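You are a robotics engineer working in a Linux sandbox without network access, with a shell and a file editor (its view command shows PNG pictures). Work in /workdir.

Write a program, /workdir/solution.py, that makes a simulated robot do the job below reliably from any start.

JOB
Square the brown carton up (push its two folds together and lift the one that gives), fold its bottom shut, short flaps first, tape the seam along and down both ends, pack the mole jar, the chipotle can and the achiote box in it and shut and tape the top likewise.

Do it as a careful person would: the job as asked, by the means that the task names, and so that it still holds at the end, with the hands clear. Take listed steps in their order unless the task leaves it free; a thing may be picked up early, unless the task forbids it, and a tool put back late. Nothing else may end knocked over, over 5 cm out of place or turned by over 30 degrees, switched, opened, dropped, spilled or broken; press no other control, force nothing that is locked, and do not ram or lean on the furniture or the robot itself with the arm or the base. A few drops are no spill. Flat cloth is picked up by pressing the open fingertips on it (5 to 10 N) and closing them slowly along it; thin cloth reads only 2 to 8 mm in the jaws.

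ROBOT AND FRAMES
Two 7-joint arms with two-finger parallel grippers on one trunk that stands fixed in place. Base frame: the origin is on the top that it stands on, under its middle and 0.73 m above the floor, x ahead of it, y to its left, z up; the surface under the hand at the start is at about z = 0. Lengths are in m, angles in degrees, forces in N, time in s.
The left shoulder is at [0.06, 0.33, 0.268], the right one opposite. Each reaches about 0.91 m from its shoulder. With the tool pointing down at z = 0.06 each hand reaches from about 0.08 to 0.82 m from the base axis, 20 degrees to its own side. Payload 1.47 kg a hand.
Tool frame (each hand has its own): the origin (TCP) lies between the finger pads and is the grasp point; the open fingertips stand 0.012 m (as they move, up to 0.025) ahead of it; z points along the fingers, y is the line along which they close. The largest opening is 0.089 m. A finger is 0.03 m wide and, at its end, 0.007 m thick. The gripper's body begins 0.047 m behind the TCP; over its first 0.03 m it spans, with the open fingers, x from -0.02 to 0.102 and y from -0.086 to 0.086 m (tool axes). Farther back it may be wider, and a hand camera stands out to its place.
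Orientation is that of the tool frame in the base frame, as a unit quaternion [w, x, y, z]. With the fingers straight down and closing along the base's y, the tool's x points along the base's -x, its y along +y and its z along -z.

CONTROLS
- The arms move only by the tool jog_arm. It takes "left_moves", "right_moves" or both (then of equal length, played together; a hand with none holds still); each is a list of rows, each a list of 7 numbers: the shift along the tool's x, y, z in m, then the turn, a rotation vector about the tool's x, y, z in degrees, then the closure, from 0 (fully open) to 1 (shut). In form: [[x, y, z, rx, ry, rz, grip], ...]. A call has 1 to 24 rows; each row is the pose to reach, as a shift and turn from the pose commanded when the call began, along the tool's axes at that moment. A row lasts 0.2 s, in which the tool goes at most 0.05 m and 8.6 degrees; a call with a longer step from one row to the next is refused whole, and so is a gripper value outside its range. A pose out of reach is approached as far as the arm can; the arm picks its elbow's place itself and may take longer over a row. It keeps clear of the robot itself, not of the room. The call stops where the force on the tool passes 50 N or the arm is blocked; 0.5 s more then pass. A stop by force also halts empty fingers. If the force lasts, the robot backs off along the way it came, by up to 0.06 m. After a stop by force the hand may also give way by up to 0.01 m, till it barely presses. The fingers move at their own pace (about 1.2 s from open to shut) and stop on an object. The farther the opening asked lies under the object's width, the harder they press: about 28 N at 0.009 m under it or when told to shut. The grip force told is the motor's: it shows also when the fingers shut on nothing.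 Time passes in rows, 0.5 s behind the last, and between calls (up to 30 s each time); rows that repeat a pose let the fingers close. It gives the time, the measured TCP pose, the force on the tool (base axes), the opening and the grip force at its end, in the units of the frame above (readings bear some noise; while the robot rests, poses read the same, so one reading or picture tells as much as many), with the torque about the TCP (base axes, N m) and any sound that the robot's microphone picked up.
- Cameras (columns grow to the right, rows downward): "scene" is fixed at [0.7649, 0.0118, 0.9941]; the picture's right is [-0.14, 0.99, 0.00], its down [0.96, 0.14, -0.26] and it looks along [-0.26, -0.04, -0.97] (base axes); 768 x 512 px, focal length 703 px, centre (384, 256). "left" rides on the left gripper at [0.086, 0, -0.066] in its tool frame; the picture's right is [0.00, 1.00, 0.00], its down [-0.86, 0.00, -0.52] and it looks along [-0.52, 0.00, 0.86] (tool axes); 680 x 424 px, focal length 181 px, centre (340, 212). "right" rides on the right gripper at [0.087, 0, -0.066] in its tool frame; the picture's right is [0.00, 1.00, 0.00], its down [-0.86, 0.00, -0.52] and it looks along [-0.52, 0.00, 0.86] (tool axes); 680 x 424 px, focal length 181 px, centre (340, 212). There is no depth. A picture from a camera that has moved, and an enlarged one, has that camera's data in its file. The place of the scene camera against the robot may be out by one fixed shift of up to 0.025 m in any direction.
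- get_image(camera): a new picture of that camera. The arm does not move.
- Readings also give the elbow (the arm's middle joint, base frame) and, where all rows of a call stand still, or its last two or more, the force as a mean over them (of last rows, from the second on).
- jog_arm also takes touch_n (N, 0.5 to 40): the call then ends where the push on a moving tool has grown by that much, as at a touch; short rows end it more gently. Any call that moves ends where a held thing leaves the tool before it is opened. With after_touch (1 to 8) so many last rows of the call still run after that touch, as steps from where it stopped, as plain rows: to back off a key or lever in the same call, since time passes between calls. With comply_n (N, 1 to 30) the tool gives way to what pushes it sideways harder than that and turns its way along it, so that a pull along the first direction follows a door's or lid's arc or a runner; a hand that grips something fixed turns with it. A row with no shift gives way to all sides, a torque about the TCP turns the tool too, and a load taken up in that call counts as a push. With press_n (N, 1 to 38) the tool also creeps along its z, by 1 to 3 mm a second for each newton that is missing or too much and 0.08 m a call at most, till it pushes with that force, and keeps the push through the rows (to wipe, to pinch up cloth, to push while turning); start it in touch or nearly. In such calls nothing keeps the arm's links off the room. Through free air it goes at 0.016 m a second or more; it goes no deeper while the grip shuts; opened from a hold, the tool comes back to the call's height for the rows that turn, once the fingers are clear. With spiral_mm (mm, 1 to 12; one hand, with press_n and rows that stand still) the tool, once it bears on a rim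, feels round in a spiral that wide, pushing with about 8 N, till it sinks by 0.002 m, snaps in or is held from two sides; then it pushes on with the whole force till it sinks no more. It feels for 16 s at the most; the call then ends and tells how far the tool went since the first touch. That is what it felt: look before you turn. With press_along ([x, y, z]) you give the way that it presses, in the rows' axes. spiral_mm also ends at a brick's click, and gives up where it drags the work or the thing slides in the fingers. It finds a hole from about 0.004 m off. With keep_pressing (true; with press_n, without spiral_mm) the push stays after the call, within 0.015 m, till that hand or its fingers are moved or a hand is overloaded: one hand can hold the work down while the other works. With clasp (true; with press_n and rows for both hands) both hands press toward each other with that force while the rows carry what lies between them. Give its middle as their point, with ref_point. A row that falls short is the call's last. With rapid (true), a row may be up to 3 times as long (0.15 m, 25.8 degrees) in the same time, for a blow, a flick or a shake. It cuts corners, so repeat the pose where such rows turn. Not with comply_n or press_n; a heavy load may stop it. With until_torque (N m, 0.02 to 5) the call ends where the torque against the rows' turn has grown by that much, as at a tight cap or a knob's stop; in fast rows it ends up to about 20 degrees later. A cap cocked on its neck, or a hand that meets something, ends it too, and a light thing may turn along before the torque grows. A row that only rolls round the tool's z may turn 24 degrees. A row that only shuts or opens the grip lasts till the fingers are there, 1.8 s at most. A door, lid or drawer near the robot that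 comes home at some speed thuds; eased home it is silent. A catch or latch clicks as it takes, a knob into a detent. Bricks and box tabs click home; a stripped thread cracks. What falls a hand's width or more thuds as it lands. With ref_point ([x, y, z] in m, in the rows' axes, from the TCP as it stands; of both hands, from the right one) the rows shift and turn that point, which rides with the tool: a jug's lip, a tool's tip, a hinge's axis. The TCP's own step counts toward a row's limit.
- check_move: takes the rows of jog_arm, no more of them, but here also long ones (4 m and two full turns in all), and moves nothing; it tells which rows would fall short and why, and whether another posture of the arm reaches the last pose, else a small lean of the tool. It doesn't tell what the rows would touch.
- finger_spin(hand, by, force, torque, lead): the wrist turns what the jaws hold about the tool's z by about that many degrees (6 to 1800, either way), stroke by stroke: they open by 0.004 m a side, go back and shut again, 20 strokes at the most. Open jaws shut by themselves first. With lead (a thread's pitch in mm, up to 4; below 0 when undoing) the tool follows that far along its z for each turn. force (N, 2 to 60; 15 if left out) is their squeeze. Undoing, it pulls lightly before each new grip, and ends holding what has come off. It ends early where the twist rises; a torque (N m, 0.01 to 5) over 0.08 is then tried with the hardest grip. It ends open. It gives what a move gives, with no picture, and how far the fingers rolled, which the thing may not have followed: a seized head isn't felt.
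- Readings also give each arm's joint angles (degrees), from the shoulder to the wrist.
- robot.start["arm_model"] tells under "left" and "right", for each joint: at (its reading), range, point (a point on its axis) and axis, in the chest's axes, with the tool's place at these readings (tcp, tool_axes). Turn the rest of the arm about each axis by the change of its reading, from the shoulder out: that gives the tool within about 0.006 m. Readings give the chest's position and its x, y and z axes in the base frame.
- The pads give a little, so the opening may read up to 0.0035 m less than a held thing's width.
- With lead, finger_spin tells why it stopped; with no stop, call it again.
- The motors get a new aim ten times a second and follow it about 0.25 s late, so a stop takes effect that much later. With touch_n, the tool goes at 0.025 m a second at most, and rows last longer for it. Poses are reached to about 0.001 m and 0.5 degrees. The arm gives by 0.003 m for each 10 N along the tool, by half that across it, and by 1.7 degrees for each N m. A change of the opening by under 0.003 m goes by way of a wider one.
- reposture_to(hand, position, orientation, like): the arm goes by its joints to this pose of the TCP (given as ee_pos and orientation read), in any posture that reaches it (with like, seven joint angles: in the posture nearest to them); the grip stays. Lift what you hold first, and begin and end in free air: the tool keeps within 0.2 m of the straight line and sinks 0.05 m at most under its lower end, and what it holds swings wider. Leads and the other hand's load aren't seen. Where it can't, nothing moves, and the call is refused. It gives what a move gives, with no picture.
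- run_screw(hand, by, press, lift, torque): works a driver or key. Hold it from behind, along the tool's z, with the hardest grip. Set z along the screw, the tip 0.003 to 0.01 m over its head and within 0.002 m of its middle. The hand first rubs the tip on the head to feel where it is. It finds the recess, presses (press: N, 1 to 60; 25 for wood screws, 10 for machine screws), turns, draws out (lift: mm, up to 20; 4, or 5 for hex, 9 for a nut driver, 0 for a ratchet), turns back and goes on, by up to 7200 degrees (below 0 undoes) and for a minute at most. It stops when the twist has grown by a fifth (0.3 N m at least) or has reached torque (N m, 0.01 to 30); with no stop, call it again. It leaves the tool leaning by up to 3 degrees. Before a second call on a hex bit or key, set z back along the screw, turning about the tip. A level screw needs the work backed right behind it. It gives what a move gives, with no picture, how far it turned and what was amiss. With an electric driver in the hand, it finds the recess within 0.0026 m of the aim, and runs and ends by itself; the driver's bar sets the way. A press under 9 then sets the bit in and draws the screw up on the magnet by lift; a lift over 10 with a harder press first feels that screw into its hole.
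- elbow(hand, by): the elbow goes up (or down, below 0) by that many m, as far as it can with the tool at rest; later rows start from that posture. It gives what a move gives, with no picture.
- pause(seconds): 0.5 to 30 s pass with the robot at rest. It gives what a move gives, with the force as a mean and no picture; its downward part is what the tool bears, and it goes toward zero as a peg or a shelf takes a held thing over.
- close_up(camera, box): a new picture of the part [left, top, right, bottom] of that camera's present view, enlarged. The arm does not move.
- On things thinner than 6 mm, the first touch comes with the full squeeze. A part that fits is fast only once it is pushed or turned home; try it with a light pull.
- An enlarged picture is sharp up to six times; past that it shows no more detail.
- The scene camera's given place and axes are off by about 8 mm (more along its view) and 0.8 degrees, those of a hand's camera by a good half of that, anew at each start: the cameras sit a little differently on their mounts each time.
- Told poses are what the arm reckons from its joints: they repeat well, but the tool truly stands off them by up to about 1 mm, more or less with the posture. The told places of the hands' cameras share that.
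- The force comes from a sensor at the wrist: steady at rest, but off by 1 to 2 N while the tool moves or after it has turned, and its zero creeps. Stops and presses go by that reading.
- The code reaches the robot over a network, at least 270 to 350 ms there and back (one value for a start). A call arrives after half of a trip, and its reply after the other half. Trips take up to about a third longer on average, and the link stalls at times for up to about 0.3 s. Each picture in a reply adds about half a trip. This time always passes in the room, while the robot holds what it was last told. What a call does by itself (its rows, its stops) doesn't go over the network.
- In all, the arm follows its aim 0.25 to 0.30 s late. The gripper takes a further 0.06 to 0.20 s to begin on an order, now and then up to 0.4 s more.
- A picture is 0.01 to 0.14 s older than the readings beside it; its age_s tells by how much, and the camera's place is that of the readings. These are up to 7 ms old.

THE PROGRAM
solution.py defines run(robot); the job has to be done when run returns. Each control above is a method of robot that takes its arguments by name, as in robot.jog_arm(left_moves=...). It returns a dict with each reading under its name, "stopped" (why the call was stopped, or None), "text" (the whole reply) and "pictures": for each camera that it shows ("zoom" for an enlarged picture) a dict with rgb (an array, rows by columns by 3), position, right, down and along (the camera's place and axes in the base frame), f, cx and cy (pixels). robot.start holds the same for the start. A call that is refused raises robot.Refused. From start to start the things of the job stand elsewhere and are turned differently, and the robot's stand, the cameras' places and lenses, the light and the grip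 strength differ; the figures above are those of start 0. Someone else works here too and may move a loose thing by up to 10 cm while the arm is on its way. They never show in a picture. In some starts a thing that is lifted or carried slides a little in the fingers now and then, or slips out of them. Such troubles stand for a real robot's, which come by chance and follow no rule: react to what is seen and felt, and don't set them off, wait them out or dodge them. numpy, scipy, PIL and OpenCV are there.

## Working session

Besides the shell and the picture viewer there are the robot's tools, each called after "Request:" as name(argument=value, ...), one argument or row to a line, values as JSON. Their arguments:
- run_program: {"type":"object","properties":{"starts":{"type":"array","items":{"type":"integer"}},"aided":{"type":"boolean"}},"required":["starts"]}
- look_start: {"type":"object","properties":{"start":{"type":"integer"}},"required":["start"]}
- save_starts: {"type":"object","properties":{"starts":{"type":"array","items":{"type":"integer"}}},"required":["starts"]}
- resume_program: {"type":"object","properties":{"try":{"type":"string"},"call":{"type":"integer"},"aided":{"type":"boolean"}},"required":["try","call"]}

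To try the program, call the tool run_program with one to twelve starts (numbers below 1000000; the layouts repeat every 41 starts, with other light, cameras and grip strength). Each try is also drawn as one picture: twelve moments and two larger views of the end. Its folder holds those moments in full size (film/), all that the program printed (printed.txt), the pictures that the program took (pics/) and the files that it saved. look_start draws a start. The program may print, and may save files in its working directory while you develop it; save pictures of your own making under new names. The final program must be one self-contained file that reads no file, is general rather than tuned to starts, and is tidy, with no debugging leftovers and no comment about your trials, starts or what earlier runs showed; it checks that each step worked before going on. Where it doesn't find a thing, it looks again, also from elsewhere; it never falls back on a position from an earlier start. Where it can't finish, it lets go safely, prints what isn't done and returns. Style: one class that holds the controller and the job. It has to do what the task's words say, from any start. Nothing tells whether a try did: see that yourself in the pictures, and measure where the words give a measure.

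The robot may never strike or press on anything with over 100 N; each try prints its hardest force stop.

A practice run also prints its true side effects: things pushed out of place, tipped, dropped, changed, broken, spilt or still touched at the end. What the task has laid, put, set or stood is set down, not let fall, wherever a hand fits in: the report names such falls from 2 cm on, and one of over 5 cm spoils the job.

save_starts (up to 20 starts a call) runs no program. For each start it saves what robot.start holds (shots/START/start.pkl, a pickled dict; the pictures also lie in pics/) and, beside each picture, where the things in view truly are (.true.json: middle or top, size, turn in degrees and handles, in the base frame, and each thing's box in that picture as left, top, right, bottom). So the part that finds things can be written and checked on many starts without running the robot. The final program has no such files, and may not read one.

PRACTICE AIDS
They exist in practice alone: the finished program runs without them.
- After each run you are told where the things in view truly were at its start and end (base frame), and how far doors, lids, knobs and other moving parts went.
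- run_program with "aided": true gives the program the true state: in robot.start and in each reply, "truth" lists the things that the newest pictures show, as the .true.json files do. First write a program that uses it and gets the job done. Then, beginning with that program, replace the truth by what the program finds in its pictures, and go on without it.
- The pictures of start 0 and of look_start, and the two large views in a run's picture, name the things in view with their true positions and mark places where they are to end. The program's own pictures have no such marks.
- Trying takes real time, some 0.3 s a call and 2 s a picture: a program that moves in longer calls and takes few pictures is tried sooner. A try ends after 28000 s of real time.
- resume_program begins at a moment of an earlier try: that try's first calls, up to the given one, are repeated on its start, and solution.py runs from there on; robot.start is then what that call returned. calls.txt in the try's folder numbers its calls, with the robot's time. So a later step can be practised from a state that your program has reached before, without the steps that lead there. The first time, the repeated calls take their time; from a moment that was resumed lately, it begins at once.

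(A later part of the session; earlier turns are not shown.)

View /tmp/v0.png

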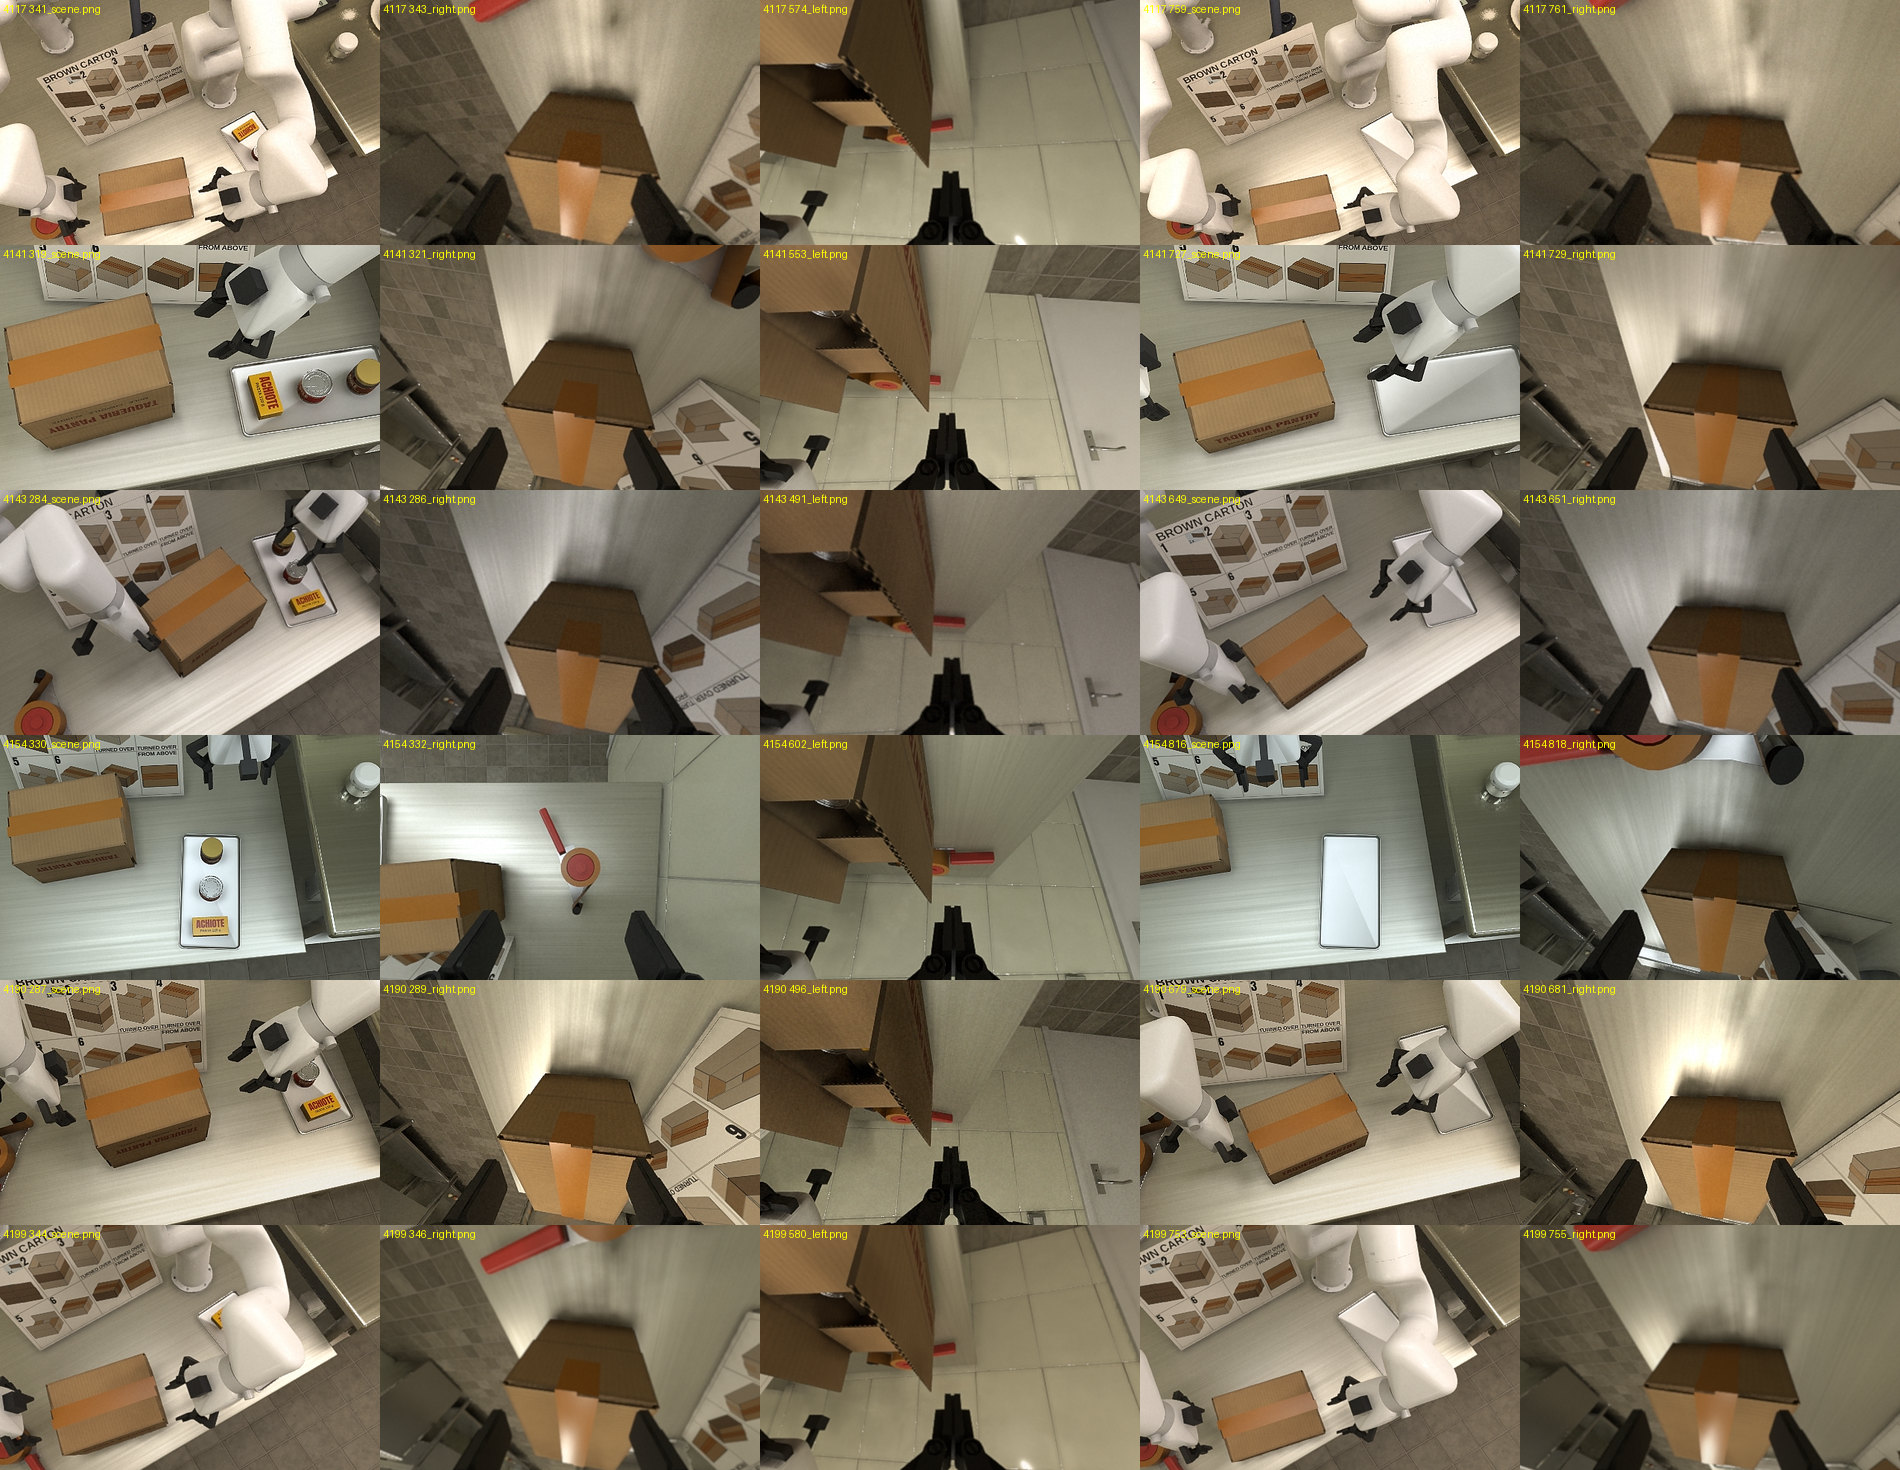

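```bash
cd /workdir && sed -n 1,135p src/a_geom.py; sed -n 72,150p src/b_sight.py; cat dev/lint.py
```

```text
import re
from functools import partial
from itertools import product
from types import SimpleNamespace

import cv2
import numpy as np
from scipy import ndimage, optimize
from scipy.spatial.transform import Rotation

HANDS = ("left", "right")
OTHER = {"left": "right", "right": "left"}
SIDE = {"left": 1, "right": -1}
X, Y, UP = np.eye(3)


class Trouble(Exception):
    """A step has not worked."""


# ---------------------------------------------------------------- geometry

def vec(*values):
    return np.array(values, float)


def norm(v):
    return np.linalg.norm(v, axis=-1)


def unit(v):
    v = np.asarray(v, float)
    return v / norm(v)[..., None]


def sin(degrees):
    return np.sin(np.radians(degrees))


def cos(degrees):
    return np.cos(np.radians(degrees))


def wrap(degrees, period=360):
    return (degrees + period / 2) % period - period / 2


def heading(v):
    return np.degrees(np.arctan2(v[1], v[0]))


def rot(axis, degrees):
    return Rotation.from_rotvec(unit(axis) * degrees, degrees=True).as_matrix()


def rotvec(R):
    return Rotation.from_matrix(R).as_rotvec(degrees=True)


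def frame(z, x):
    """Axes with this z and with x as near to the given one as can be."""
    z, x = unit(z), np.asarray(x, float)
    x = unit(x - z * (x @ z))
    return np.column_stack([x, np.cross(z, x), z])


def steps_between(a, b, step, turn):
    return max(1, int(np.ceil(max(norm(b[0] - a[0]) / step, norm(rotvec(a[1].T @ b[1])) / turn) - 1e-6)))


def between(a, b, n):
    """n poses (place, axes, grip) that lead evenly from a to b."""
    turn = rotvec(a[1].T @ b[1])
    return [(a[0] + (b[0] - a[0]) * i / n,
             a[1] @ Rotation.from_rotvec(turn * i / n, degrees=True).as_matrix(), b[2]) for i in range(1, n + 1)]


def densify(path, step=0.04, turn=12):
    return [path[0]] + [w for a, b in zip(path, path[1:]) for w in between(a, b, steps_between(a, b, step, turn))]


def block(centre, R, size):
    """An obstacle: a box with these axes."""
    return np.asarray(centre, float), R, np.asarray(size, float) / 2


def gap_to_blocks(centres, radii, blocks):
    """Least distance between balls (..., n, 3) and boxes."""
    gap = np.full(centres.shape[:-2], 1.0)
    for middle, R, half in blocks:
        d = np.abs((centres - middle) @ R) - half
        gap = np.minimum(gap, (norm(np.maximum(d, 0)) + np.minimum(d.max(-1), 0) - radii).min(-1))
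    return gap


def gap_to_balls(centres, radii, others, other_radii):
    square = ((centres ** 2).sum(-1)[..., :, None] + (others ** 2).sum(-1)[..., None, :]
              - 2 * centres @ np.swapaxes(others, -1, -2))
    return (np.sqrt(np.maximum(square, 0)) - radii[:, None] - other_radii).min((-1, -2))


# -------------------------------------------------------------- kinematics

OPENING = 0.0888
TIP = 0.025  # the shut fingertips stand this far ahead of the TCP
AWKWARD = vec(5, 0, 8, 0, 3, 0, 1) * 1e-4  # what each degree of a joint takes off a posture's mark

# Balls that cover the left arm: link, place from the shoulder with all joints at zero, radius.
# The right arm is its mirror image.
ARM_BALLS = np.array([
    (0, 0, 0, 0, .055), (1, 0, -.088, 0, .058), (1, 0, -.085, .07, .05), (1, 0, -.06, .13, .05),
    (1, 0, 0, .17, .05), (2, .02, 0, .24, .05), (2, .0525, 0, .293, .048), (3, .0525, .075, .293, .048),
    (3, .015, .07, .34, .045), (3, -.025, .045, .39, .045), (3, -.025, 0, .43, .043), (4, -.025, 0, .5, .043),
    (4, -.025, .06, .555, .036), (4, -.025, .06, .635, .042), (5, -.025, 0, .635, .043),
    (5, -.065, 0, .635, .043), (5, -.105, 0, .63, .048), (5, -.101, 0, .69, .044)])


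def fingertip(grip):
    """How far a pad stands beside the TCP, and its tip ahead of it."""
    return OPENING / 2 * (1 - grip), TIP - 0.013 * (1 - grip) ** 2.4


def hand_balls(grip):
    """Balls (x, y, z, radius in the tool frame) that cover a gripper and its camera."""
    half, tip = fingertip(grip)
    balls = [(0, 0, -.155, .044), (-.044, 0, -.088, .019), (-.044, 0, -.11, .019),
             (.092, 0, -.076, .024), (.06, 0, -.105, .012)]
    for s in (-1, 1):
        balls += [(0, s * .028, -.068, .026), (0, s * .024, -.095, .03), (0, s * .014, -.125, .037),
                  (0, s * (half + .004), tip - .032, .015), (0, s * (half + .008), tip - .052, .015),
                  (0, s * (.036 + .77 * half), -.052 - .3 * half, .017)]
        balls += [(x, s * (half + .003), tip - .007, .007) for x in (-.008, .008)]
    return np.array(balls)


    "yellow": lambda r, y, l: np.maximum((r + y - 0.15) / 0.25, np.minimum(  # in glare it is only light, and not grey
        (r + y + 0.4) / 0.12, (l - np.minimum(cv2.blur(l, (91, 91)) + 0.1, 0.25)) / 0.12)).clip(-0.5, 1) * (l > -1),
    "tinted": lambda r, y, l: ((r + 0.15) / 0.08).clip(0, 1) * (r < 0.3) * (y < 0.3),
    "grey": lambda r, y, l: (-0.24 - 0.3 * (l - 0.1).clip(0, 0.6) - r - y) / 0.12,
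    "line": lambda r, y, l: (cv2.morphologyEx(l, cv2.MORPH_BLACKHAT, np.ones((9, 9))) - 0.06) / 0.25 * (r < -0.1)}
LEAST_QUALITY = {"carton": 0.55, "tape gun": 0.3, "leaflet": 0.08, "tray": 0.06}


def axes_of(pose, left=False):
    """A thing's middle on the table and its axes along and across; with left, along points to the robot's left."""
    along = rot(UP, 90 + wrap(pose[2] - 90, 180) if left else pose[2]) @ X
    return vec(pose[0], pose[1], 0), along, np.cross(along, UP)


def placed(points, pose):
    """Points of a thing in the base frame, for poses (x, y, heading, and perhaps the slant of its upright edges)."""
    x, y, turn, *slant = np.asarray(pose).T[(...,) + (None,) * (points.ndim - 1)]
    along = points[..., 0] + (points[..., 2] - FLANK) * sin(slant[0]) if slant else points[..., 0]
    return np.stack(np.broadcast_arrays(x + along * cos(turn) - points[..., 1] * sin(turn),
                                        y + along * sin(turn) + points[..., 1] * cos(turn),
                                        points[..., 2] * (cos(slant[0]) if slant else 1)), -1)


def new_camera(trust):
    """What is known of a camera: how it sits on its mount and how it shows the carton's brown."""
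    return SimpleNamespace(trust=trust, error=np.zeros(6), brown=vec(0.23, 0.38, 4.77))


class View:
    """One picture, less the parts that the robot hides."""

    def __init__(self, picture, camera, centres, radii):
        self.camera, self.trust, self.place = camera, camera.trust, np.array(picture["position"])
        self.axes = np.column_stack([picture[k] for k in ("right", "down", "along")])
        self.focus, self.middle = picture["f"], vec(picture["cx"], picture["cy"]) - 0.5
        r, g, b = np.moveaxis(np.log(cv2.GaussianBlur(np.float32(picture["rgb"]), (0, 0), 0.8) + 4), 2, 0)
        self.tones, self.sums = np.stack([r - g, g - b, g]), {}
        v, u = np.mgrid[1.5:g.shape[0]:4, 1.5:g.shape[1]:4]
        rays = unit(np.stack([u - self.middle[0], v - self.middle[1], 0 * u + self.focus], -1))
        centres = (centres - self.place) @ self.axes - camera.error[:3]
        far = norm(centres) > radii + 0.02
        hidden = (rays @ centres[far].T > np.sqrt(norm(centres[far]) ** 2 - radii[far] ** 2)).any(-1)
        self.seen = np.float32((cv2.resize(np.uint8(hidden), g.shape[::-1]) == 0) & (r > np.log(20)))

    def project(self, points, error=None):
        """Pixels and depths."""
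        error = self.camera.error if error is None else error
        d = ((points - self.place) @ self.axes - error[:3]) @ (np.eye(3) + np.cross(np.eye(3), error[3:]))
        depth = np.maximum(d[..., 2], 0.02)
        return self.middle + self.focus * d[..., :2] / depth[..., None], depth

    def hide(self, points):
        pixels = self.project(points.reshape(-1, 3))[0].clip(-9000, 9000)
        cv2.fillConvexPoly(self.seen, cv2.convexHull(np.int32(pixels)), 0)
        self.sums = {}

    def colour(self, name):
        tones = self.tones - np.float32(self.camera.brown)[:, None, None]
        return self.seen * (1 if name == "seen" else COLOURS[name](*tones).clip(-1, 1))

    def read(self, image, pixels):
        return ndimage.map_coordinates(image, [pixels[..., 1], pixels[..., 0]], order=1)

    def sample(self, points):
        """The tones at points, against the carton's brown; nan where they are not seen."""
        pixels = self.project(points)[0]
        tones = np.stack([self.read(t, pixels) for t in self.tones], -1) - self.camera.brown
        return np.where(self.read(self.seen, pixels)[..., None] > 0.9, tones, np.nan)

    def cover(self, prisms, name, rough, small):
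        """Sums a colour over the outline of each prism or group of prisms (n, ..., 2, corners, 3), in square metres."""
        rows, key = 8 if rough else 32, (name, rough, *self.camera.brown)
        if key not in self.sums:
            image = self.colour(name).clip(-0.15 if rough and name not in ("brown", "grey") else -1, 1)
            self.sums[key] = np.pad(image, ((1, 1), (1, 0))).cumsum(1)
        n = len(prisms)
        low, high = np.moveaxis(np.float32(self.project(prisms.reshape(n, -1, *prisms.shape[-3:]))[0]), 2, 0)
        a = np.concatenate([low, high, low], 2)[..., None, :]
        b = np.concatenate([np.roll(low, 1, 2), np.roll(high, 1, 2), high], 2)[..., None, :]
import ast,re,sys
s=open('/workdir/solution.py').read(); t=ast.parse(s)
words=re.findall(r'\w+',s)
from collections import Counter
C=Counter(words)
for n in ast.walk(t):
    if isinstance(n,(ast.FunctionDef,ast.ClassDef)) and C[n.name]<2: print('unused def',n.name)
    if isinstance(n,ast.FunctionDef):
        st={x.id for x in ast.walk(n) if isinstance(x,ast.Name) and isinstance(x.ctx,ast.Store)}|{a.arg for a in n.args.args}
        ld={x.id for x in ast.walk(n) if isinstance(x,ast.Name) and isinstance(x.ctx,ast.Load)}
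        u=st-ld-{'_','self'}
        if u: print('unused in',n.name,u)
for n in t.body:
    if isinstance(n,ast.Assign):
        for x in ast.walk(n.targets[0]):
            if isinstance(x,ast.Name) and C[x.id]<2: print('unused const',x.id)
    if isinstance(n,(ast.Import,ast.ImportFrom)):
        for a in n.names:
            if C[a.asname or a.name]<2: print('unused import',a.name)
for a in set(re.findall(r'self\.(\w+)',s)):
    if C[a]<2: print('attr',a)
print(len(s.splitlines()),'lines; longest',max(map(len,s.splitlines())), 'prints',len(re.findall(r'print\(',s)), 'open(',s.count('open('), 'DEV',s.count('DEV'),'truth',s.count('truth'))
```

```bash
cd /workdir && sleep 540; cat /tmp/dryall.txt | cut -c1-260
```

```text
0: cpu 44
   [1] drag [ 0.02 -0.03 0 ] 0.008251061462029384 (0.51 -0.10 95) <10> (0.51 -0.10 95) <10> (0.52 -0.12 95) <18> (0.49 -0.12 95) <20>
1: cpu 28 (0.53 0.00 95) <12> (0.53 0.00 95) <12> (0.54 0.00 95) <13> (0.54 0.00 95) <13>
2: cpu 40 (0.54 -0.01 95) <10> (0.54 -0.01 95) <10> (0.50 -0.09 102) <17> (0.50 -0.09 102) <10>
3: cpu 31
   [1] drag [ 0.02 -0.03 8 ] 0.014324380050475625 (0.53 -0.00 95) <14> (0.54 -0.03 95) <14> (0.54 -0.03 95) <10> (0.54 -0.03 95) <14>
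4: cpu 36
   [1] drag [0.02 0 0 ] 0.0170495354647848 (0.51 -0.06 95) <14> (0.46 -0.09 95) <13> (0.48 -0.12 102) <10> (0.48 -0.12 102) <10>
5: cpu 33
   [1] drag [ 0.02 -0.03 16 ] 0.01645607852590844 (0.51 -0.04 95) <16> (0.52 -0.03 95) <12> (0.57 0.03 95) <10> (0.57 0.03 95) <10>
6: cpu 35 (0.50 -0.06 95) <10> (0.45 -0.12 95) <15> (0.46 -0.15 102) <10> (0.46 -0.15 102) <10>
7: cpu 45
   [1] drag [0.02 0.045 0 ] 0.01694493131500073 (0.50 -0.15 95) <10> (0.50 -0.15 95) <10> (0.61 0.00 102) <10> (0.61 0.00 102) <10>
8: cpu 36 (0.55 -0.01 95) <10> (0.55 -0.01 95) <12> (0.56 -0.04 95) <17> (0.52 -0.10 95) <22>
9: cpu 43 (0.45 -0.15 95) <13> (0.45 -0.15 95) <13> (0.45 -0.18 102) <10> (0.45 -0.18 102) <10>
10: cpu 40
   [1] drag [0.02 0 0 ] 0.00886322187357718 (0.45 -0.12 95) <14> (0.45 -0.12 95) <15> (0.49 -0.06 105) <10> (0.47 -0.15 102) <10>
11: cpu 45
   [1] drag [-0.02 0 0 ] 0.010863221873577182 (0.56 -0.16 102) <10> (0.56 -0.16 102) <10> (0.65 0.03 102) <10> (0.65 0.03 102) <10>
12: cpu 38 (0.48 -0.12 95) <15> (0.48 -0.12 95) <16> (0.62 -0.03 95) <10> (0.62 -0.03 95) <10>
13: cpu 48 (0.52 -0.06 95) <12> (0.52 -0.06 95) <12> (0.47 -0.21 95) <10> (0.47 -0.21 95) <10>
14: cpu 32 (0.51 -0.03 95) <12> (0.51 -0.03 95) <10> (0.54 0.00 95) <10> (0.54 0.00 95) <10>
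15: cpu 30
   [1] drag [ 0.02 -0.015 -8 ] 0.015895512387351873 (0.50 -0.06 95) <14> (0.50 -0.06 95) <14> (0.46 -0.21 95) <10> (0.47 -0.15 102) <10>
16: cpu 50 (0.55 0.00 95) <12> (0.55 0.00 95) <10> (0.57 0.01 95) <13> (0.57 0.01 95) <13>
```

```bash
cd /workdir; cat /tmp/dryall.txt | tail -60; ps aux | grep -c "dev/dry" ; nproc
```

```text
0: cpu 44
   [1] drag [ 0.02 -0.03 0 ] 0.008251061462029384 (0.51 -0.10 95) <10> (0.51 -0.10 95) <10> (0.52 -0.12 95) <18> (0.49 -0.12 95) <20>
1: cpu 28 (0.53 0.00 95) <12> (0.53 0.00 95) <12> (0.54 0.00 95) <13> (0.54 0.00 95) <13>
2: cpu 40 (0.54 -0.01 95) <10> (0.54 -0.01 95) <10> (0.50 -0.09 102) <17> (0.50 -0.09 102) <10>
3: cpu 31
   [1] drag [ 0.02 -0.03 8 ] 0.014324380050475625 (0.53 -0.00 95) <14> (0.54 -0.03 95) <14> (0.54 -0.03 95) <10> (0.54 -0.03 95) <14>
4: cpu 36
   [1] drag [0.02 0 0 ] 0.0170495354647848 (0.51 -0.06 95) <14> (0.46 -0.09 95) <13> (0.48 -0.12 102) <10> (0.48 -0.12 102) <10>
5: cpu 33
   [1] drag [ 0.02 -0.03 16 ] 0.01645607852590844 (0.51 -0.04 95) <16> (0.52 -0.03 95) <12> (0.57 0.03 95) <10> (0.57 0.03 95) <10>
6: cpu 35 (0.50 -0.06 95) <10> (0.45 -0.12 95) <15> (0.46 -0.15 102) <10> (0.46 -0.15 102) <10>
7: cpu 45
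   [1] drag [0.02 0.045 0 ] 0.01694493131500073 (0.50 -0.15 95) <10> (0.50 -0.15 95) <10> (0.61 0.00 102) <10> (0.61 0.00 102) <10>
8: cpu 36 (0.55 -0.01 95) <10> (0.55 -0.01 95) <12> (0.56 -0.04 95) <17> (0.52 -0.10 95) <22>
9: cpu 43 (0.45 -0.15 95) <13> (0.45 -0.15 95) <13> (0.45 -0.18 102) <10> (0.45 -0.18 102) <10>
10: cpu 40
   [1] drag [0.02 0 0 ] 0.00886322187357718 (0.45 -0.12 95) <14> (0.45 -0.12 95) <15> (0.49 -0.06 105) <10> (0.47 -0.15 102) <10>
11: cpu 45
   [1] drag [-0.02 0 0 ] 0.010863221873577182 (0.56 -0.16 102) <10> (0.56 -0.16 102) <10> (0.65 0.03 102) <10> (0.65 0.03 102) <10>
12: cpu 38 (0.48 -0.12 95) <15> (0.48 -0.12 95) <16> (0.62 -0.03 95) <10> (0.62 -0.03 95) <10>
13: cpu 48 (0.52 -0.06 95) <12> (0.52 -0.06 95) <12> (0.47 -0.21 95) <10> (0.47 -0.21 95) <10>
14: cpu 32 (0.51 -0.03 95) <12> (0.51 -0.03 95) <10> (0.54 0.00 95) <10> (0.54 0.00 95) <10>
15: cpu 30
   [1] drag [ 0.02 -0.015 -8 ] 0.015895512387351873 (0.50 -0.06 95) <14> (0.50 -0.06 95) <14> (0.46 -0.21 95) <10> (0.47 -0.15 102) <10>
16: cpu 50 (0.55 0.00 95) <12> (0.55 0.00 95) <10> (0.57 0.01 95) <13> (0.57 0.01 95) <13>
5
2
```

```bash
cd /workdir; diff -r src_071 src | head -300; cat dev/dry.py | head -120
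```

```text
diff -r src_071/b_sight.py src/b_sight.py
269c269,271
< STYLES = [(roll, lean) for lean in (0, 20) for roll in ROLLS]  # likewise for a clasp, with more lean to the side
---
> # How far the hands of a clasp may lean out, best first: just under the carton's top, and where it reaches higher beside them.
> STEEP, WIDE = vec(16, 36, 8), vec(28, 48, 38)
> STYLES = [(roll, rank) for rank in range(3) for roll in ROLLS]  # for a clasp: the lean toward the robot, and which lean out
diff -r src_071/c_motion.py src/c_motion.py
167c167
<         mark = np.minimum.reduce([(gap - 0.005) / 0.05, (slack - 3) / 25, (45 - haste) / 28]).clip(None, 1)
---
>         mark = np.minimum.reduce([(gap - 0.005) / 0.05 - (gap < 0) / 2, (slack - 3) / 25, (45 - haste) / 28]).clip(None, 1)
310c310
<             if mark < -0.1:
---
>             if mark < -0.1 - 0.06 * self.failures:  # a straighter elbow will do at need, but no touch
341,342c341,342
<         """The least of the marks for each (way, options); it is only worked out as long as it is over best."""
<         mark = np.inf
---
>         """The least of the marks for each (way, options), less a little for other poor ones. It is only worked out while over best."""
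>         marks = []
344,346c344,347
<             if mark > best:
<                 mark = min(mark, self.choose(way, options, best=best)[1])
<         return mark
---
>             if min(marks, default=np.inf) > best:
>                 marks.append(self.choose(way, options, best=best)[1])
>         least, *others = sorted(marks)
>         return least - 0.2 * sum(max(0.4 - mark, 0) for mark in others)
diff -r src_071/d_find.py src/d_find.py
142,144c142,146
<         slots = [np.nansum([np.nanmean(np.min(view.sample(placed(mesh((s - 0.012, s + 0.0121, 0.002), (-0.095, 0.1, 0.19), 0.012), pose))
<                                               .reshape(2, -1, 3)[..., 2], 1)) for view in views])
<                  for s in ((SHORT - LONG) / 2, (LONG - SHORT) / 2)]
---
>         slots = []
>         for s in ((SHORT - LONG) / 2, (LONG - SHORT) / 2):
>             spots = placed(mesh((s - 0.012, s + 0.0121, 0.002), (-0.095, 0.1, 0.19), 0.012), pose)
>             darkest = np.array([view.sample(spots)[:, 2].reshape(2, -1).min(1) for view in views])
>             slots.append((np.nansum(darkest, 1) / np.isfinite(darkest).sum(1).clip(1)).sum())
diff -r src_071/e_job.py src/e_job.py
204,205c204,205
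<         course(pose) gives its track of (middle, heading, roll), the half of its length and the tool's least lean."""
<         track, half, lean = course(pose)
---
>         course(pose) gives its track of (middle, heading, roll), the half of its length and the tool's leans."""
>         track, half, leans = course(pose)
210c210
<                                lean + style[1], 0.5, rot(along, -roll - style[0]), -0.015)}
---
>                                leans[style[1]], 0.5, rot(along, -roll - style[0]), -0.015)}
263c263
<         return track, END, 29 + abs(sum(pose[3:]))
---
>         return track, END, WIDE + 1 + abs(sum(pose[3:]))
275c275,276
<         height, lean = {"tube": (0.15, 28), "low": (0.075, 16), "lying": (0.14, 16), "open": (0.075, 28), "tall": (0.155, 16)}[self.form]
---
>         height = {"tube": 0.15, "low": 0.075, "lying": 0.14, "open": 0.075, "tall": 0.155}[self.form]
>         leans = WIDE if self.form in ("tube", "open") else STEEP
280c281
<             return [(vec(*p[:2], height + rise), p[2] + skew, 0) for p, rise in track], self.size()[int(abs(wrap(skew, 180)) > 45)] / 2, lean
---
>             return [(vec(*p[:2], height + rise), p[2] + skew, 0) for p, rise in track], self.size()[int(abs(wrap(skew, 180)) > 45)] / 2, leans
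284d284
<         out, aside, _ = goal @ self.facing
289,301c289,290
<             last, end, best = abs(goal[2] + skew - 90) < 50, self.off_leaflet(goal), -np.inf
<             for y, x in product((0, 0.04, -0.04, 0.08, 0.12), (out, 0.52, out + 0.04, out + 0.09)) if not last else ():
<                 stop = self.off_leaflet(self.facing @ vec(min(x, max(out, self.table_end)), aside + y, 90 + 45 * np.sign(lead) - skew))
<                 if best > -np.inf and gap_to_blocks(stop[None] * (1, 1, 0), SWEEP, self.blocks(("carton", "table", "leaflet"))) < 0.01:
<                     continue
<                 onward = stop + (0, 0, np.clip(goal[2] - stop[2], -90, 90))
<                 holds = (now, partial(course, skew, stop)), (stop, partial(course, skew - 90 * np.sign(lead), onward))
<                 mark = self.least_mark([(partial(way, pose), styles) for pose, hold in holds for way, styles in self.clasp_needs(hold)], best)
<                 if mark > best:
<                     best, end = mark, stop
<                 if best > 0.3:
<                     break
<             if not last and best < 0.3: print("stop", round(best, 2), now, end)  # DEV DRY
---
>             last = abs(goal[2] + skew - 90) < 50
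>             end = self.off_leaflet(goal) if last else self.regrip_place(course, skew, goal)
308a298,320
>     def regrip_place(self, course, skew, goal):
>         """A pose on the way to the goal in which the hands can set the carton down and take it by its other two sides."""
>         now, (out, aside, _) = self.pose["carton"], goal @ self.facing
>         way_round, best, choice = np.sign(goal[2] - now[2]), -np.inf, None
>         square = 90 + 45 * way_round - skew
>         places = [self.facing @ vec(min(x, max(out, self.table_end)), aside + y, square)
>                   for y, x in product((0, 0.04, -0.04, 0.08, 0.12), (out, 0.52, out + 0.04, out + 0.09))]
>         for number in range(2 * len(places)):
>             stop = places[number] if number < len(places) else vec(*choice[:2], square) + self.rng.uniform(-1, 1, 3) * (0.025, 0.025, 5)
>             stop = self.off_leaflet(stop)
>             if number and (gap_to_blocks(stop[None] * (1, 1, 0), SWEEP, self.blocks(("carton", "table", "leaflet"))) < 0.01
>                            or (stop @ self.facing)[0] > max(out, self.table_end) + 0.01):
>                 continue
>             onward = stop + (0, 0, np.clip(goal[2] - stop[2], -90, 90))
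>             holds = (now, partial(course, skew, stop)), (stop, partial(course, skew - 90 * way_round, onward))
>             mark = self.least_mark([(partial(way, pose), styles) for pose, hold in holds for way, styles in self.clasp_needs(hold)], best)
>             if mark > best:
>                 best, choice = mark, stop
>             if best > (0.28 if number < len(places) else 0.15):
>                 break
>         if best < 0.28: print("stop", round(best, 2), now, choice)  # DEV DRY
>         return choice
> 
608c620
<         if mark < 0.25:
---
>         if mark < 0.22:
"""Dry run of all steps in the kinematic mock: python3 dev/dry.py START [first last]; sensor checks are ignored."""
import os; os.environ['OMP_NUM_THREADS']=os.environ['OPENBLAS_NUM_THREADS']='1'
import sys,glob,re,time,os,pickle,traceback,numpy as np
sys.path.insert(0,'/workdir/dev'); sys.path.insert(0,'/workdir')
from mock import Mock
np.set_printoptions(precision=3, suppress=True, linewidth=160)
def load():
    src=''
    for f in sorted(glob.glob('/workdir/%s/*.py'%os.environ.get('SRC','src'))):
        s=open(f).read()
        if os.path.basename(f)[0]>='e':
            s=s.replace('raise Trouble(','(')
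            s=''.join(l for l in s.splitlines(True) if '# DEV' not in l or 'DRY' in l)
        src+=s
    ns={}; f='/tmp/dry_src_%d.py'%(os.getpid()%50); open(f,'w').write(src); exec(compile(src,f,'exec'),ns); return ns
def true(ns,s):
    import tab
    vec,rot,UP=ns['vec'],ns['rot'],ns['UP']; T=tab.truth(s); o={}
    i=T['brown carton inside']; o['carton']=vec(*(i['top']+rot(UP,i['yaw']-90)@vec(-.045,.085,0))[:2],i['yaw'])
    t=T['carton leaflet']; o['leaflet']=vec(*(t['centre']+rot(UP,t['yaw']-90)@vec(.096,0,0))[:2],t['yaw']-90)
    if 'red tape gun' in T: g=T['red tape gun']; o['tape gun']=vec(*(g['centre']+rot(UP,g['yaw'])@vec(-.092,-.017,0))[:2],g['yaw'])
    if 'aluminum tray' in T: g=T['aluminum tray']; o['tray']=vec(*g['centre'][:2],g['yaw']+90)
    for n in ns['GOODS']:
        if n in T: o[n]=vec(*T[n]['centre'][:2],T[n]['yaw'])
    o.setdefault('tape gun',vec(*{30:(.812,-.444,186),16:(.71,-.364,185),18:(.688,-.432,170),7:(.713,-.509,161),8:(.649,-.47,160),4:(.636,-.414,196),5:(.676,-.427,157)}.get(s,(o['carton'][0]+.08,-.46,180))))
    j,c,b=ns['GOODS']; o.setdefault(c,o.get('tray',vec(.4,.3,0)))
    if j not in o: o[j]=2*o[c]-o[b]
    if b not in o: o[b]=vec(*(2*o[c]-o[j])[:2],o['tray'][2]+90)
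    return o
def make(start):
    ns=load()
    class Dry(ns['Packer']):
        def report(s,*a): pass
        def show(s,*a): pass
        def trouble(s,*a): pass
        def survey(s):
            if os.environ.get('SEE'): return ns['Packer'].survey(s)
            for n,p in true(ns,start).items(): s.note(n,p)
            s.fence(); s.stand_back(); s.facing=ns['rot'](ns['UP'],45*(start==17)); s.free=(-.6,.46); s.fence((.09,.02)); s.table_end=(s.pose['carton']@s.facing)[0]+.04
        def find(s,name,cameras=None): return []
        def press(s,*a,**k): return True
        def check_strip(s,*a,**k): s.new_strip=False
        def seen_inside(s,name): return np.zeros(3)
        def check_held(s): pass
        def handle_width(s): return 70.
        def squeeze(s): s.sq=getattr(s,'sq',0)+5; return s.sq
        def force(s,h): return np.array([0,0,10.*s.holding_down*(h=='left')])
        def width(s,h): return 0
    d=Dry(Mock(ns,start)); return ns,d
def record(d):
    m=d.robot; rec=[]
    def wrap(f):
        def g(**k):
            q0=m.q['right'][0].copy(); c0=m.cmd['right']; r=f(**k); q1=m.q['right'][0]
            if 'right' in d.held and 'roll' not in [x.name for x in traceback.extract_stack()]:
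                from scipy.spatial.transform import Rotation as Rot
                if 'hand' in k: rows=list(zip(*m.arm['right'].pose(np.linspace(q0,q1,int(3+np.abs(q1-q0).max()/10))[1:])))
                else: rows=[(c0[0]+c0[1]@x[:3],c0[1]@Rot.from_rotvec(x[3:6],degrees=True).as_matrix()) for x in k.get('right_moves',[])]
                rec.extend(rows+rows[-1:]*4)
            return r
        return g
    m.jog_arm=wrap(m.jog_arm); m.reposture_to=wrap(m.reposture_to); return rec
def risk(d,rec):
    up=np.mean([R[2,2]>-.8 for _,R in rec])*.2*len(rec)
    if not os.environ.get('RISK'): return ' <%.0f>'%up
    import dropsim; rng=np.random.default_rng(0); N=int(os.environ['RISK'])
    E=np.array([dropsim.drop(rec,k,d.deck(),d.pose['carton'],d.pose['tape gun'][0]+.12,rng) for k in np.linspace(8,len(rec)-18,N)])
    return ' <%.0f: %.0f%%>'%(up,100*np.mean(E[:,2]<-.02))
def one(a):
    import io,contextlib
    start,last=a; ns,d=make(start); T=time.process_time(); out=''; S={}; rec=record(d)
    for k,(text,f) in enumerate(d.steps()[:last+1]):
        buf=io.StringIO(); bad=False; m=d.robot; del rec[:]
        S[k]=pickle.loads(pickle.dumps(({a:b for a,b in d.__dict__.items() if a not in ('robot','reply','arm')},m.q,m.g,m.cmd)))
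        with contextlib.redirect_stdout(buf):
          for d.failures in range(3 if k>1 else 1):
            try: f(); bad=False; break
            except ns['Trouble'] as e: print('TROUBLE',e,[x.name for x in traceback.extract_tb(e.__traceback__)][1:6]); bad=True; d.attempt('back off',d.back_off)
        buf=io.StringIO(''.join(l for l in buf.getvalue().splitlines(True) if not re.match('no glide|reach 0.[2-4]',l)))
        if rec and not bad: out+=risk(d,rec)
        if buf.getvalue(): out+='\n   [%d] '%k+buf.getvalue().strip().replace('\n','; ')
        if k in (3,7,14,18): out+=' (%.2f %.2f %.0f)'%tuple(d.pose['carton']%(9,9,180)-(0,9*(d.pose['carton'][1]<0),0))
        if bad: break
    if 'SRC' not in os.environ: pickle.dump(S,open('/workdir/dev/drystates/drystate_%d.pkl'%start,'wb'))
    return re.sub(r'(?<=\d)\.(?=[ \]])','',re.sub(r'(?<=\S) +',' ','%d: cpu %.0f'%(start,time.process_time()-T)+out))
if __name__=='__main__':
    from multiprocessing import Pool
    last=int(sys.argv[2]) if len(sys.argv)>2 else 99
    starts=range(41) if sys.argv[1]=='all' else [int(a) for a in sys.argv[1].split(',')]
    for o in Pool(2).imap(one,[(s,last) for s in starts]): print(o,flush=True)
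```

```bash
cd /workdir; python3 build.py final; python3 dev/lint.py; cp solution.py final_072.py; wc -l solution.py; sed -n 125,160p src/d_find.py; tail -n +25 /tmp/dryall.txt
```

```text
1795 lines; longest 149 prints 3 open( 0 DEV 0 truth 0
1795 solution.py

    def survey(self):
        """Finds everything on the table, from two sides, and calibrates the cameras on the flat carton."""
        board = (0.2, 0.55, 0.03), (-0.3, 0.3, 0.033), (-48, 49, 12)
        pictures = {name: self.robot.get_image(camera=name)["pictures"][name] for name in self.cameras} \
            if self.things else self.robot.start["pictures"]
        first, views = self.views(pictures), self.views(pictures)
        if self.spy_flat(views):
            self.hide(views, "carton")
        self.spy(views, "leaflet", *board)
        self.fence()
        self.stand_back()
        views = self.look()
        if not self.spy_flat(views):
            raise Trouble("the flat carton is not to be seen")
        pose = calibrate(views + [v for v in first if v.camera.trust == 1], self.pose["carton"])
        # The slot between the upper flaps lies toward the fold that stays on the table.
        slots = []
        for s in ((SHORT - LONG) / 2, (LONG - SHORT) / 2):
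            spots = placed(mesh((s - 0.012, s + 0.0121, 0.002), (-0.095, 0.1, 0.19), 0.012), pose)
            darkest = np.array([view.sample(spots)[:, 2].reshape(2, -1).min(1) for view in views])
            slots.append((np.nansum(darkest, 1) / np.isfinite(darkest).sum(1).clip(1)).sum())
        self.note("carton", pose + (0, 0, 180 * (slots[1] < slots[0] - 0.3)))
        self.report("carton", self.pose["carton"], slots[0] - slots[1])  # DEV
        self.hide(views, "carton")
        if self.spy(views, "leaflet", *board):
            self.hide(views, "leaflet")
        else:
            raise Trouble("the leaflet is not to be seen")
        goods = list(GOODS)[::1 if self.failures == 2 else -1]
        for name, beside in zip(["tape gun", *goods], [None, None, *goods]):
            if not (beside and self.spy_near(views, name, 0.16, self.pose[beside]) or self.spy_near(views, name, 0.56, vec(0.45, 0, 180))):
                raise Trouble(f"the {name} is not to be seen")
            self.hide(views, name)
        self.spy(views, "tray", *around(np.median([self.pose[name] for name in GOODS], 0), 0.04, 0.008, 88, 4))
        self.table_end = (pose @ self.facing)[0] + 0.04
16: cpu 50 (0.55 0.00 95) <12> (0.55 0.00 95) <10> (0.57 0.01 95) <13> (0.57 0.01 95) <13>
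```

```bash
cd /workdir; cat > /tmp/slotchk.py <<'E'
import numpy as np, warnings
rng=np.random.default_rng(0)
warnings.simplefilter('ignore')
for t in range(2000):
    S=[rng.uniform(0,1,(26,3)) for _ in range(3)]
    for s in S:
        if rng.random()<.5: s[rng.integers(0,26,rng.integers(0,4))]=np.nan
    old=np.nansum([np.nanmean(np.min(s.reshape(2,-1,3)[...,2],1)) for s in S])
    d=np.array([s[:,2].reshape(2,-1).min(1) for s in S])
    new=(np.nansum(d,1)/np.isfinite(d).sum(1).clip(1)).sum()
    assert abs(old-new)<1e-9
print('same')
E
python3 /tmp/slotchk.py; grep -n "def sample" -A14 solution.py; grep -n "def mesh" -A8 solution.py; grep -n "def placed" -A6 solution.py
```

```text
same
341:    def sample(self, points):
342-        """The tones at points, against the carton's brown; nan where they are not seen."""
343-        pixels = self.project(points)[0]
344-        tones = np.stack([self.read(t, pixels) for t in self.tones], -1) - self.camera.brown
345-        return np.where(self.read(self.seen, pixels)[..., None] > 0.9, tones, np.nan)
346-
347-    def cover(self, prisms, name, rough, small):
348-        """Sums a colour over the outline of each prism or group of prisms (n, ..., 2, corners, 3), in square metres."""
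349-        rows, key = 8 if rough else 32, (name, rough, *self.camera.brown)
350-        if key not in self.sums:
351-            image = self.colour(name).clip(-0.15 if rough and name not in ("brown", "grey") else -1, 1)
352-            self.sums[key] = np.pad(image, ((1, 1), (1, 0))).cumsum(1)
353-        n = len(prisms)
354-        low, high = np.moveaxis(np.float32(self.project(prisms.reshape(n, -1, *prisms.shape[-3:]))[0]), 2, 0)
355-        a = np.concatenate([low, high, low], 2)[..., None, :]
418:def mesh(xs, ys, z):
419-    return np.stack(np.meshgrid(np.arange(*xs), np.arange(*ys), [z]), -1).reshape(-1, 3)
420-
421-
422-def calibrate(views, pose):
423-    """Finds the flat carton's pose and the cameras' errors together, from its edges in all the views."""
424-    half, marks = (LONG + SHORT) / 2, []
425-    edges = [(vec(0, s * TUBE, 0), s * Y, X * np.linspace(-0.01, 0.19, 12)[:, None], 0.004, 0.014) for s in (-1, 1)]
426-    for s, low, high in ((-1, 0, 0.008), (1, 0.006, 0.014)):
292:def placed(points, pose):
293-    """Points of a thing in the base frame, for poses (x, y, heading, and perhaps the slant of its upright edges)."""
294-    x, y, turn, *slant = np.asarray(pose).T[(...,) + (None,) * (points.ndim - 1)]
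295-    along = points[..., 0] + (points[..., 2] - FLANK) * sin(slant[0]) if slant else points[..., 0]
296-    return np.stack(np.broadcast_arrays(x + along * cos(turn) - points[..., 1] * sin(turn),
297-                                        y + along * sin(turn) + points[..., 1] * cos(turn),
298-                                        points[..., 2] * (cos(slant[0]) if slant else 1)), -1)
```

```bash
cd /workdir; sleep 240; tail -n +26 /tmp/dryall.txt
```

```text
17: cpu 249
   [1] drag [0 0 0] 0.010863221873577182; place 0.38 [ 0.451 0.282 105 ]
   [3] place 0.26 [ 0.509 0.255 123 ] (0.51 0.25 123)
   [4] reach 0.15 left carton gap 0.012 ball 17 slack 24 haste 7 [ -5 -15 5 157 8 10 112]; reach 0.15 right carton gap 0.012 ball 17 slack 27 haste 7 [44 38 1 57 10 58 96] <12> (0.51 0.25 123) <12>
   [9] place 0.33 [ 0.516 0.304 -85 ]
   [14] place 0.34 [ 0.516 0.304 -57 ] (0.52 0.30 123) <12> (0.52 0.30 123) <12>
18: cpu 40 (0.54 -0.00 95) <12> (0.54 -0.00 95) <12> (0.54 -0.00 95) <14> (0.54 -0.00 95) <14>
19: cpu 34
   [1] drag [ 0 0 -8] 0.010863221873577182 (0.51 -0.09 95) <13> (0.51 -0.15 95) <10> (0.51 -0.06 95) <15> (0.51 -0.06 95) <10>
20: cpu 52 (0.52 0.02 95) <11> (0.52 0.02 95) <11> (0.46 -0.12 123) <11> (0.46 -0.12 123) <11>
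21: cpu 44 (0.52 -0.02 95) <10> (0.52 -0.02 95) <10> (0.47 -0.22 95) <10> (0.47 -0.22 95) <10>
22: cpu 27 (0.51 -0.03 95) <12> (0.51 -0.03 95) <10> (0.54 -0.03 95) <13> (0.54 -0.03 95) <13>
23: cpu 40 (0.59 -0.04 95) <15> (0.59 -0.04 95) <15> (0.67 -0.01 102) <10> (0.66 -0.01 95) <10>
24: cpu 48
   [1] drag [0.02 0 0 ] 0.010912608571233919 (0.48 -0.12 95) <16> (0.48 -0.12 95) <14> (0.49 -0.09 102) <10> (0.49 -0.09 102) <16>
25: cpu 33 (0.53 0.00 95) <10> (0.45 -0.12 95) <15> (0.45 -0.18 95) <10> (0.45 -0.18 95) <10>
26: cpu 101 (0.47 -0.21 109) <11> (0.47 -0.21 109) <11> (0.46 -0.18 116) <11>
   [18] stop 0.23 [ 0.458 -0.185 -135 ] [ 0.52 -0.185 -225 ]; reach -0.04 left leaflet gap 0.013 ball 14 slack 2 haste 21 [-142 -66 155 32 37 91 69] (0.46 -0.18 116) <11>
27: cpu 31 (0.54 0.00 95) <12> (0.54 0.00 95) <10> (0.54 0.00 95) <17> (0.54 0.00 95) <16>
28: cpu 47 (0.54 -0.00 95) <10> (0.54 -0.00 95) <10> (0.52 -0.12 95) <10> (0.52 -0.15 95) <21>
29: cpu 42 (0.51 -0.09 95) <10> (0.51 -0.09 95) <10> (0.62 -0.03 95) <10> (0.62 -0.03 95) <10>
```

```bash
cd /workdir; for i in $(seq 1 56); do pgrep -f dev/dry.py >/dev/null || break; sleep 5; done; sed -n '/^30:/,$p' /tmp/dryall.txt; python3 -c "
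import random
s=random.SystemRandom().sample(range(1000,1000000),12); print(s,[x%41 for x in s])"; cmp solution.py final_072.py; pgrep -fa dev/dry.py
```

```text
30: cpu 250 (0.62 -0.15 116) <12> (0.62 -0.15 116) <12>
   [14] place 0.3 [ 0.686 -0.178 -64 ] (0.69 -0.18 116) <12> (0.72 -0.01 109) <12>
31: cpu 43 (0.49 -0.07 95) <12> (0.49 -0.07 95) <12> (0.55 -0.09 95) <10> (0.55 -0.12 95) <17>
32: cpu 48 (0.55 -0.02 95) <12> (0.55 -0.02 95) <10> (0.48 -0.19 95) <10> (0.48 -0.19 95) <10>
33: cpu 43 (0.47 -0.06 95) <15> (0.47 -0.09 95) <15> (0.61 0.00 95) <10> (0.61 0.00 95) <10>
34: cpu 43 (0.52 -0.06 95) <10> (0.52 -0.06 95) <10> (0.59 -0.03 95) <10> (0.55 -0.12 95) <18>
35: cpu 41 (0.45 -0.12 102) <14> (0.51 -0.09 95) <13> (0.54 -0.06 95) <14> (0.54 -0.06 95) <14>
36: cpu 71 (0.58 -0.00 95) <12> (0.58 -0.00 95) <12> (0.57 0.03 102) <22> (0.53 -0.15 95) <10>
37: cpu 32 (0.52 0.03 95) <12> (0.52 0.03 95) <12> (0.54 0.00 95) <14> (0.54 0.00 95) <10>
38: cpu 1
   [1] drag [0 0 0] 0.00373509055261163; reach -0.79 right leaflet gap -0.009 ball 13 slack 58 haste 5 [ -9 31 35 89 -19 66 39]; TROUBLE the right arm has no room to work ['square', 'make_room', 'slide', 'approach', 'reach']
39: cpu 49 (0.46 -0.09 95) <20> (0.46 -0.09 95) <18> (0.52 -0.09 102) <16> (0.48 -0.11 109) <10>
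40: cpu 30 (0.54 0.00 95) <12> (0.54 0.00 95) <12> (0.54 0.00 95) <16> (0.54 0.00 95) <16>
[959602, 593612, 22002, 823729, 339446, 299781, 2370, 610691, 339734, 399534, 706588, 762778] [38, 14, 26, 39, 7, 30, 33, 37, 8, 30, 35, 14]
```

Request:
look_start(
  start=38,
)

```text
time: 0.0
left_ee_pos: [0.4497, 0.111, 0.2699]
left_orientation: [0.0, 0.0, 1.0, 0.0]
left_wrist_force: [0.0, 0.0, 0.0]
left_torque: [0.0, 0.0, 0.0]
left_gripper_width: 0.0889
left_gripper_force: 0.0
left_joint angles: [28.7, -5.7, 0.6, 116.3, 0.1, 69.4, -150.7]
left_elbow: [0.0801, 0.3189, 0.565]
right_ee_pos: [0.4052, -0.223, 0.2788]
right_orientation: [0.0, 0.0, 1.0, 0.0]
right_wrist_force: [0.0, 0.0, 0.0]
right_torque: [0.0, 0.0, 0.0]
right_gripper_width: 0.0889
right_gripper_force: 0.1
right_joint angles: [84.4, -41.7, -51.1, 128.7, -31.6, 81.9, -133.4]
right_elbow: [0.0842, -0.5029, 0.5089]
chest position: [0.0, 0.0001, 0.268]
chest axes: [[1.0, 0.0004, 0.0], [-0.0004, 1.0, 0.0], [0.0, 0.0, 1.0]]
pictures: runs/072_start38/pics/000_scene.png, runs/072_start38/pics/000_right.png, runs/072_start38/pics/000_left.png
```

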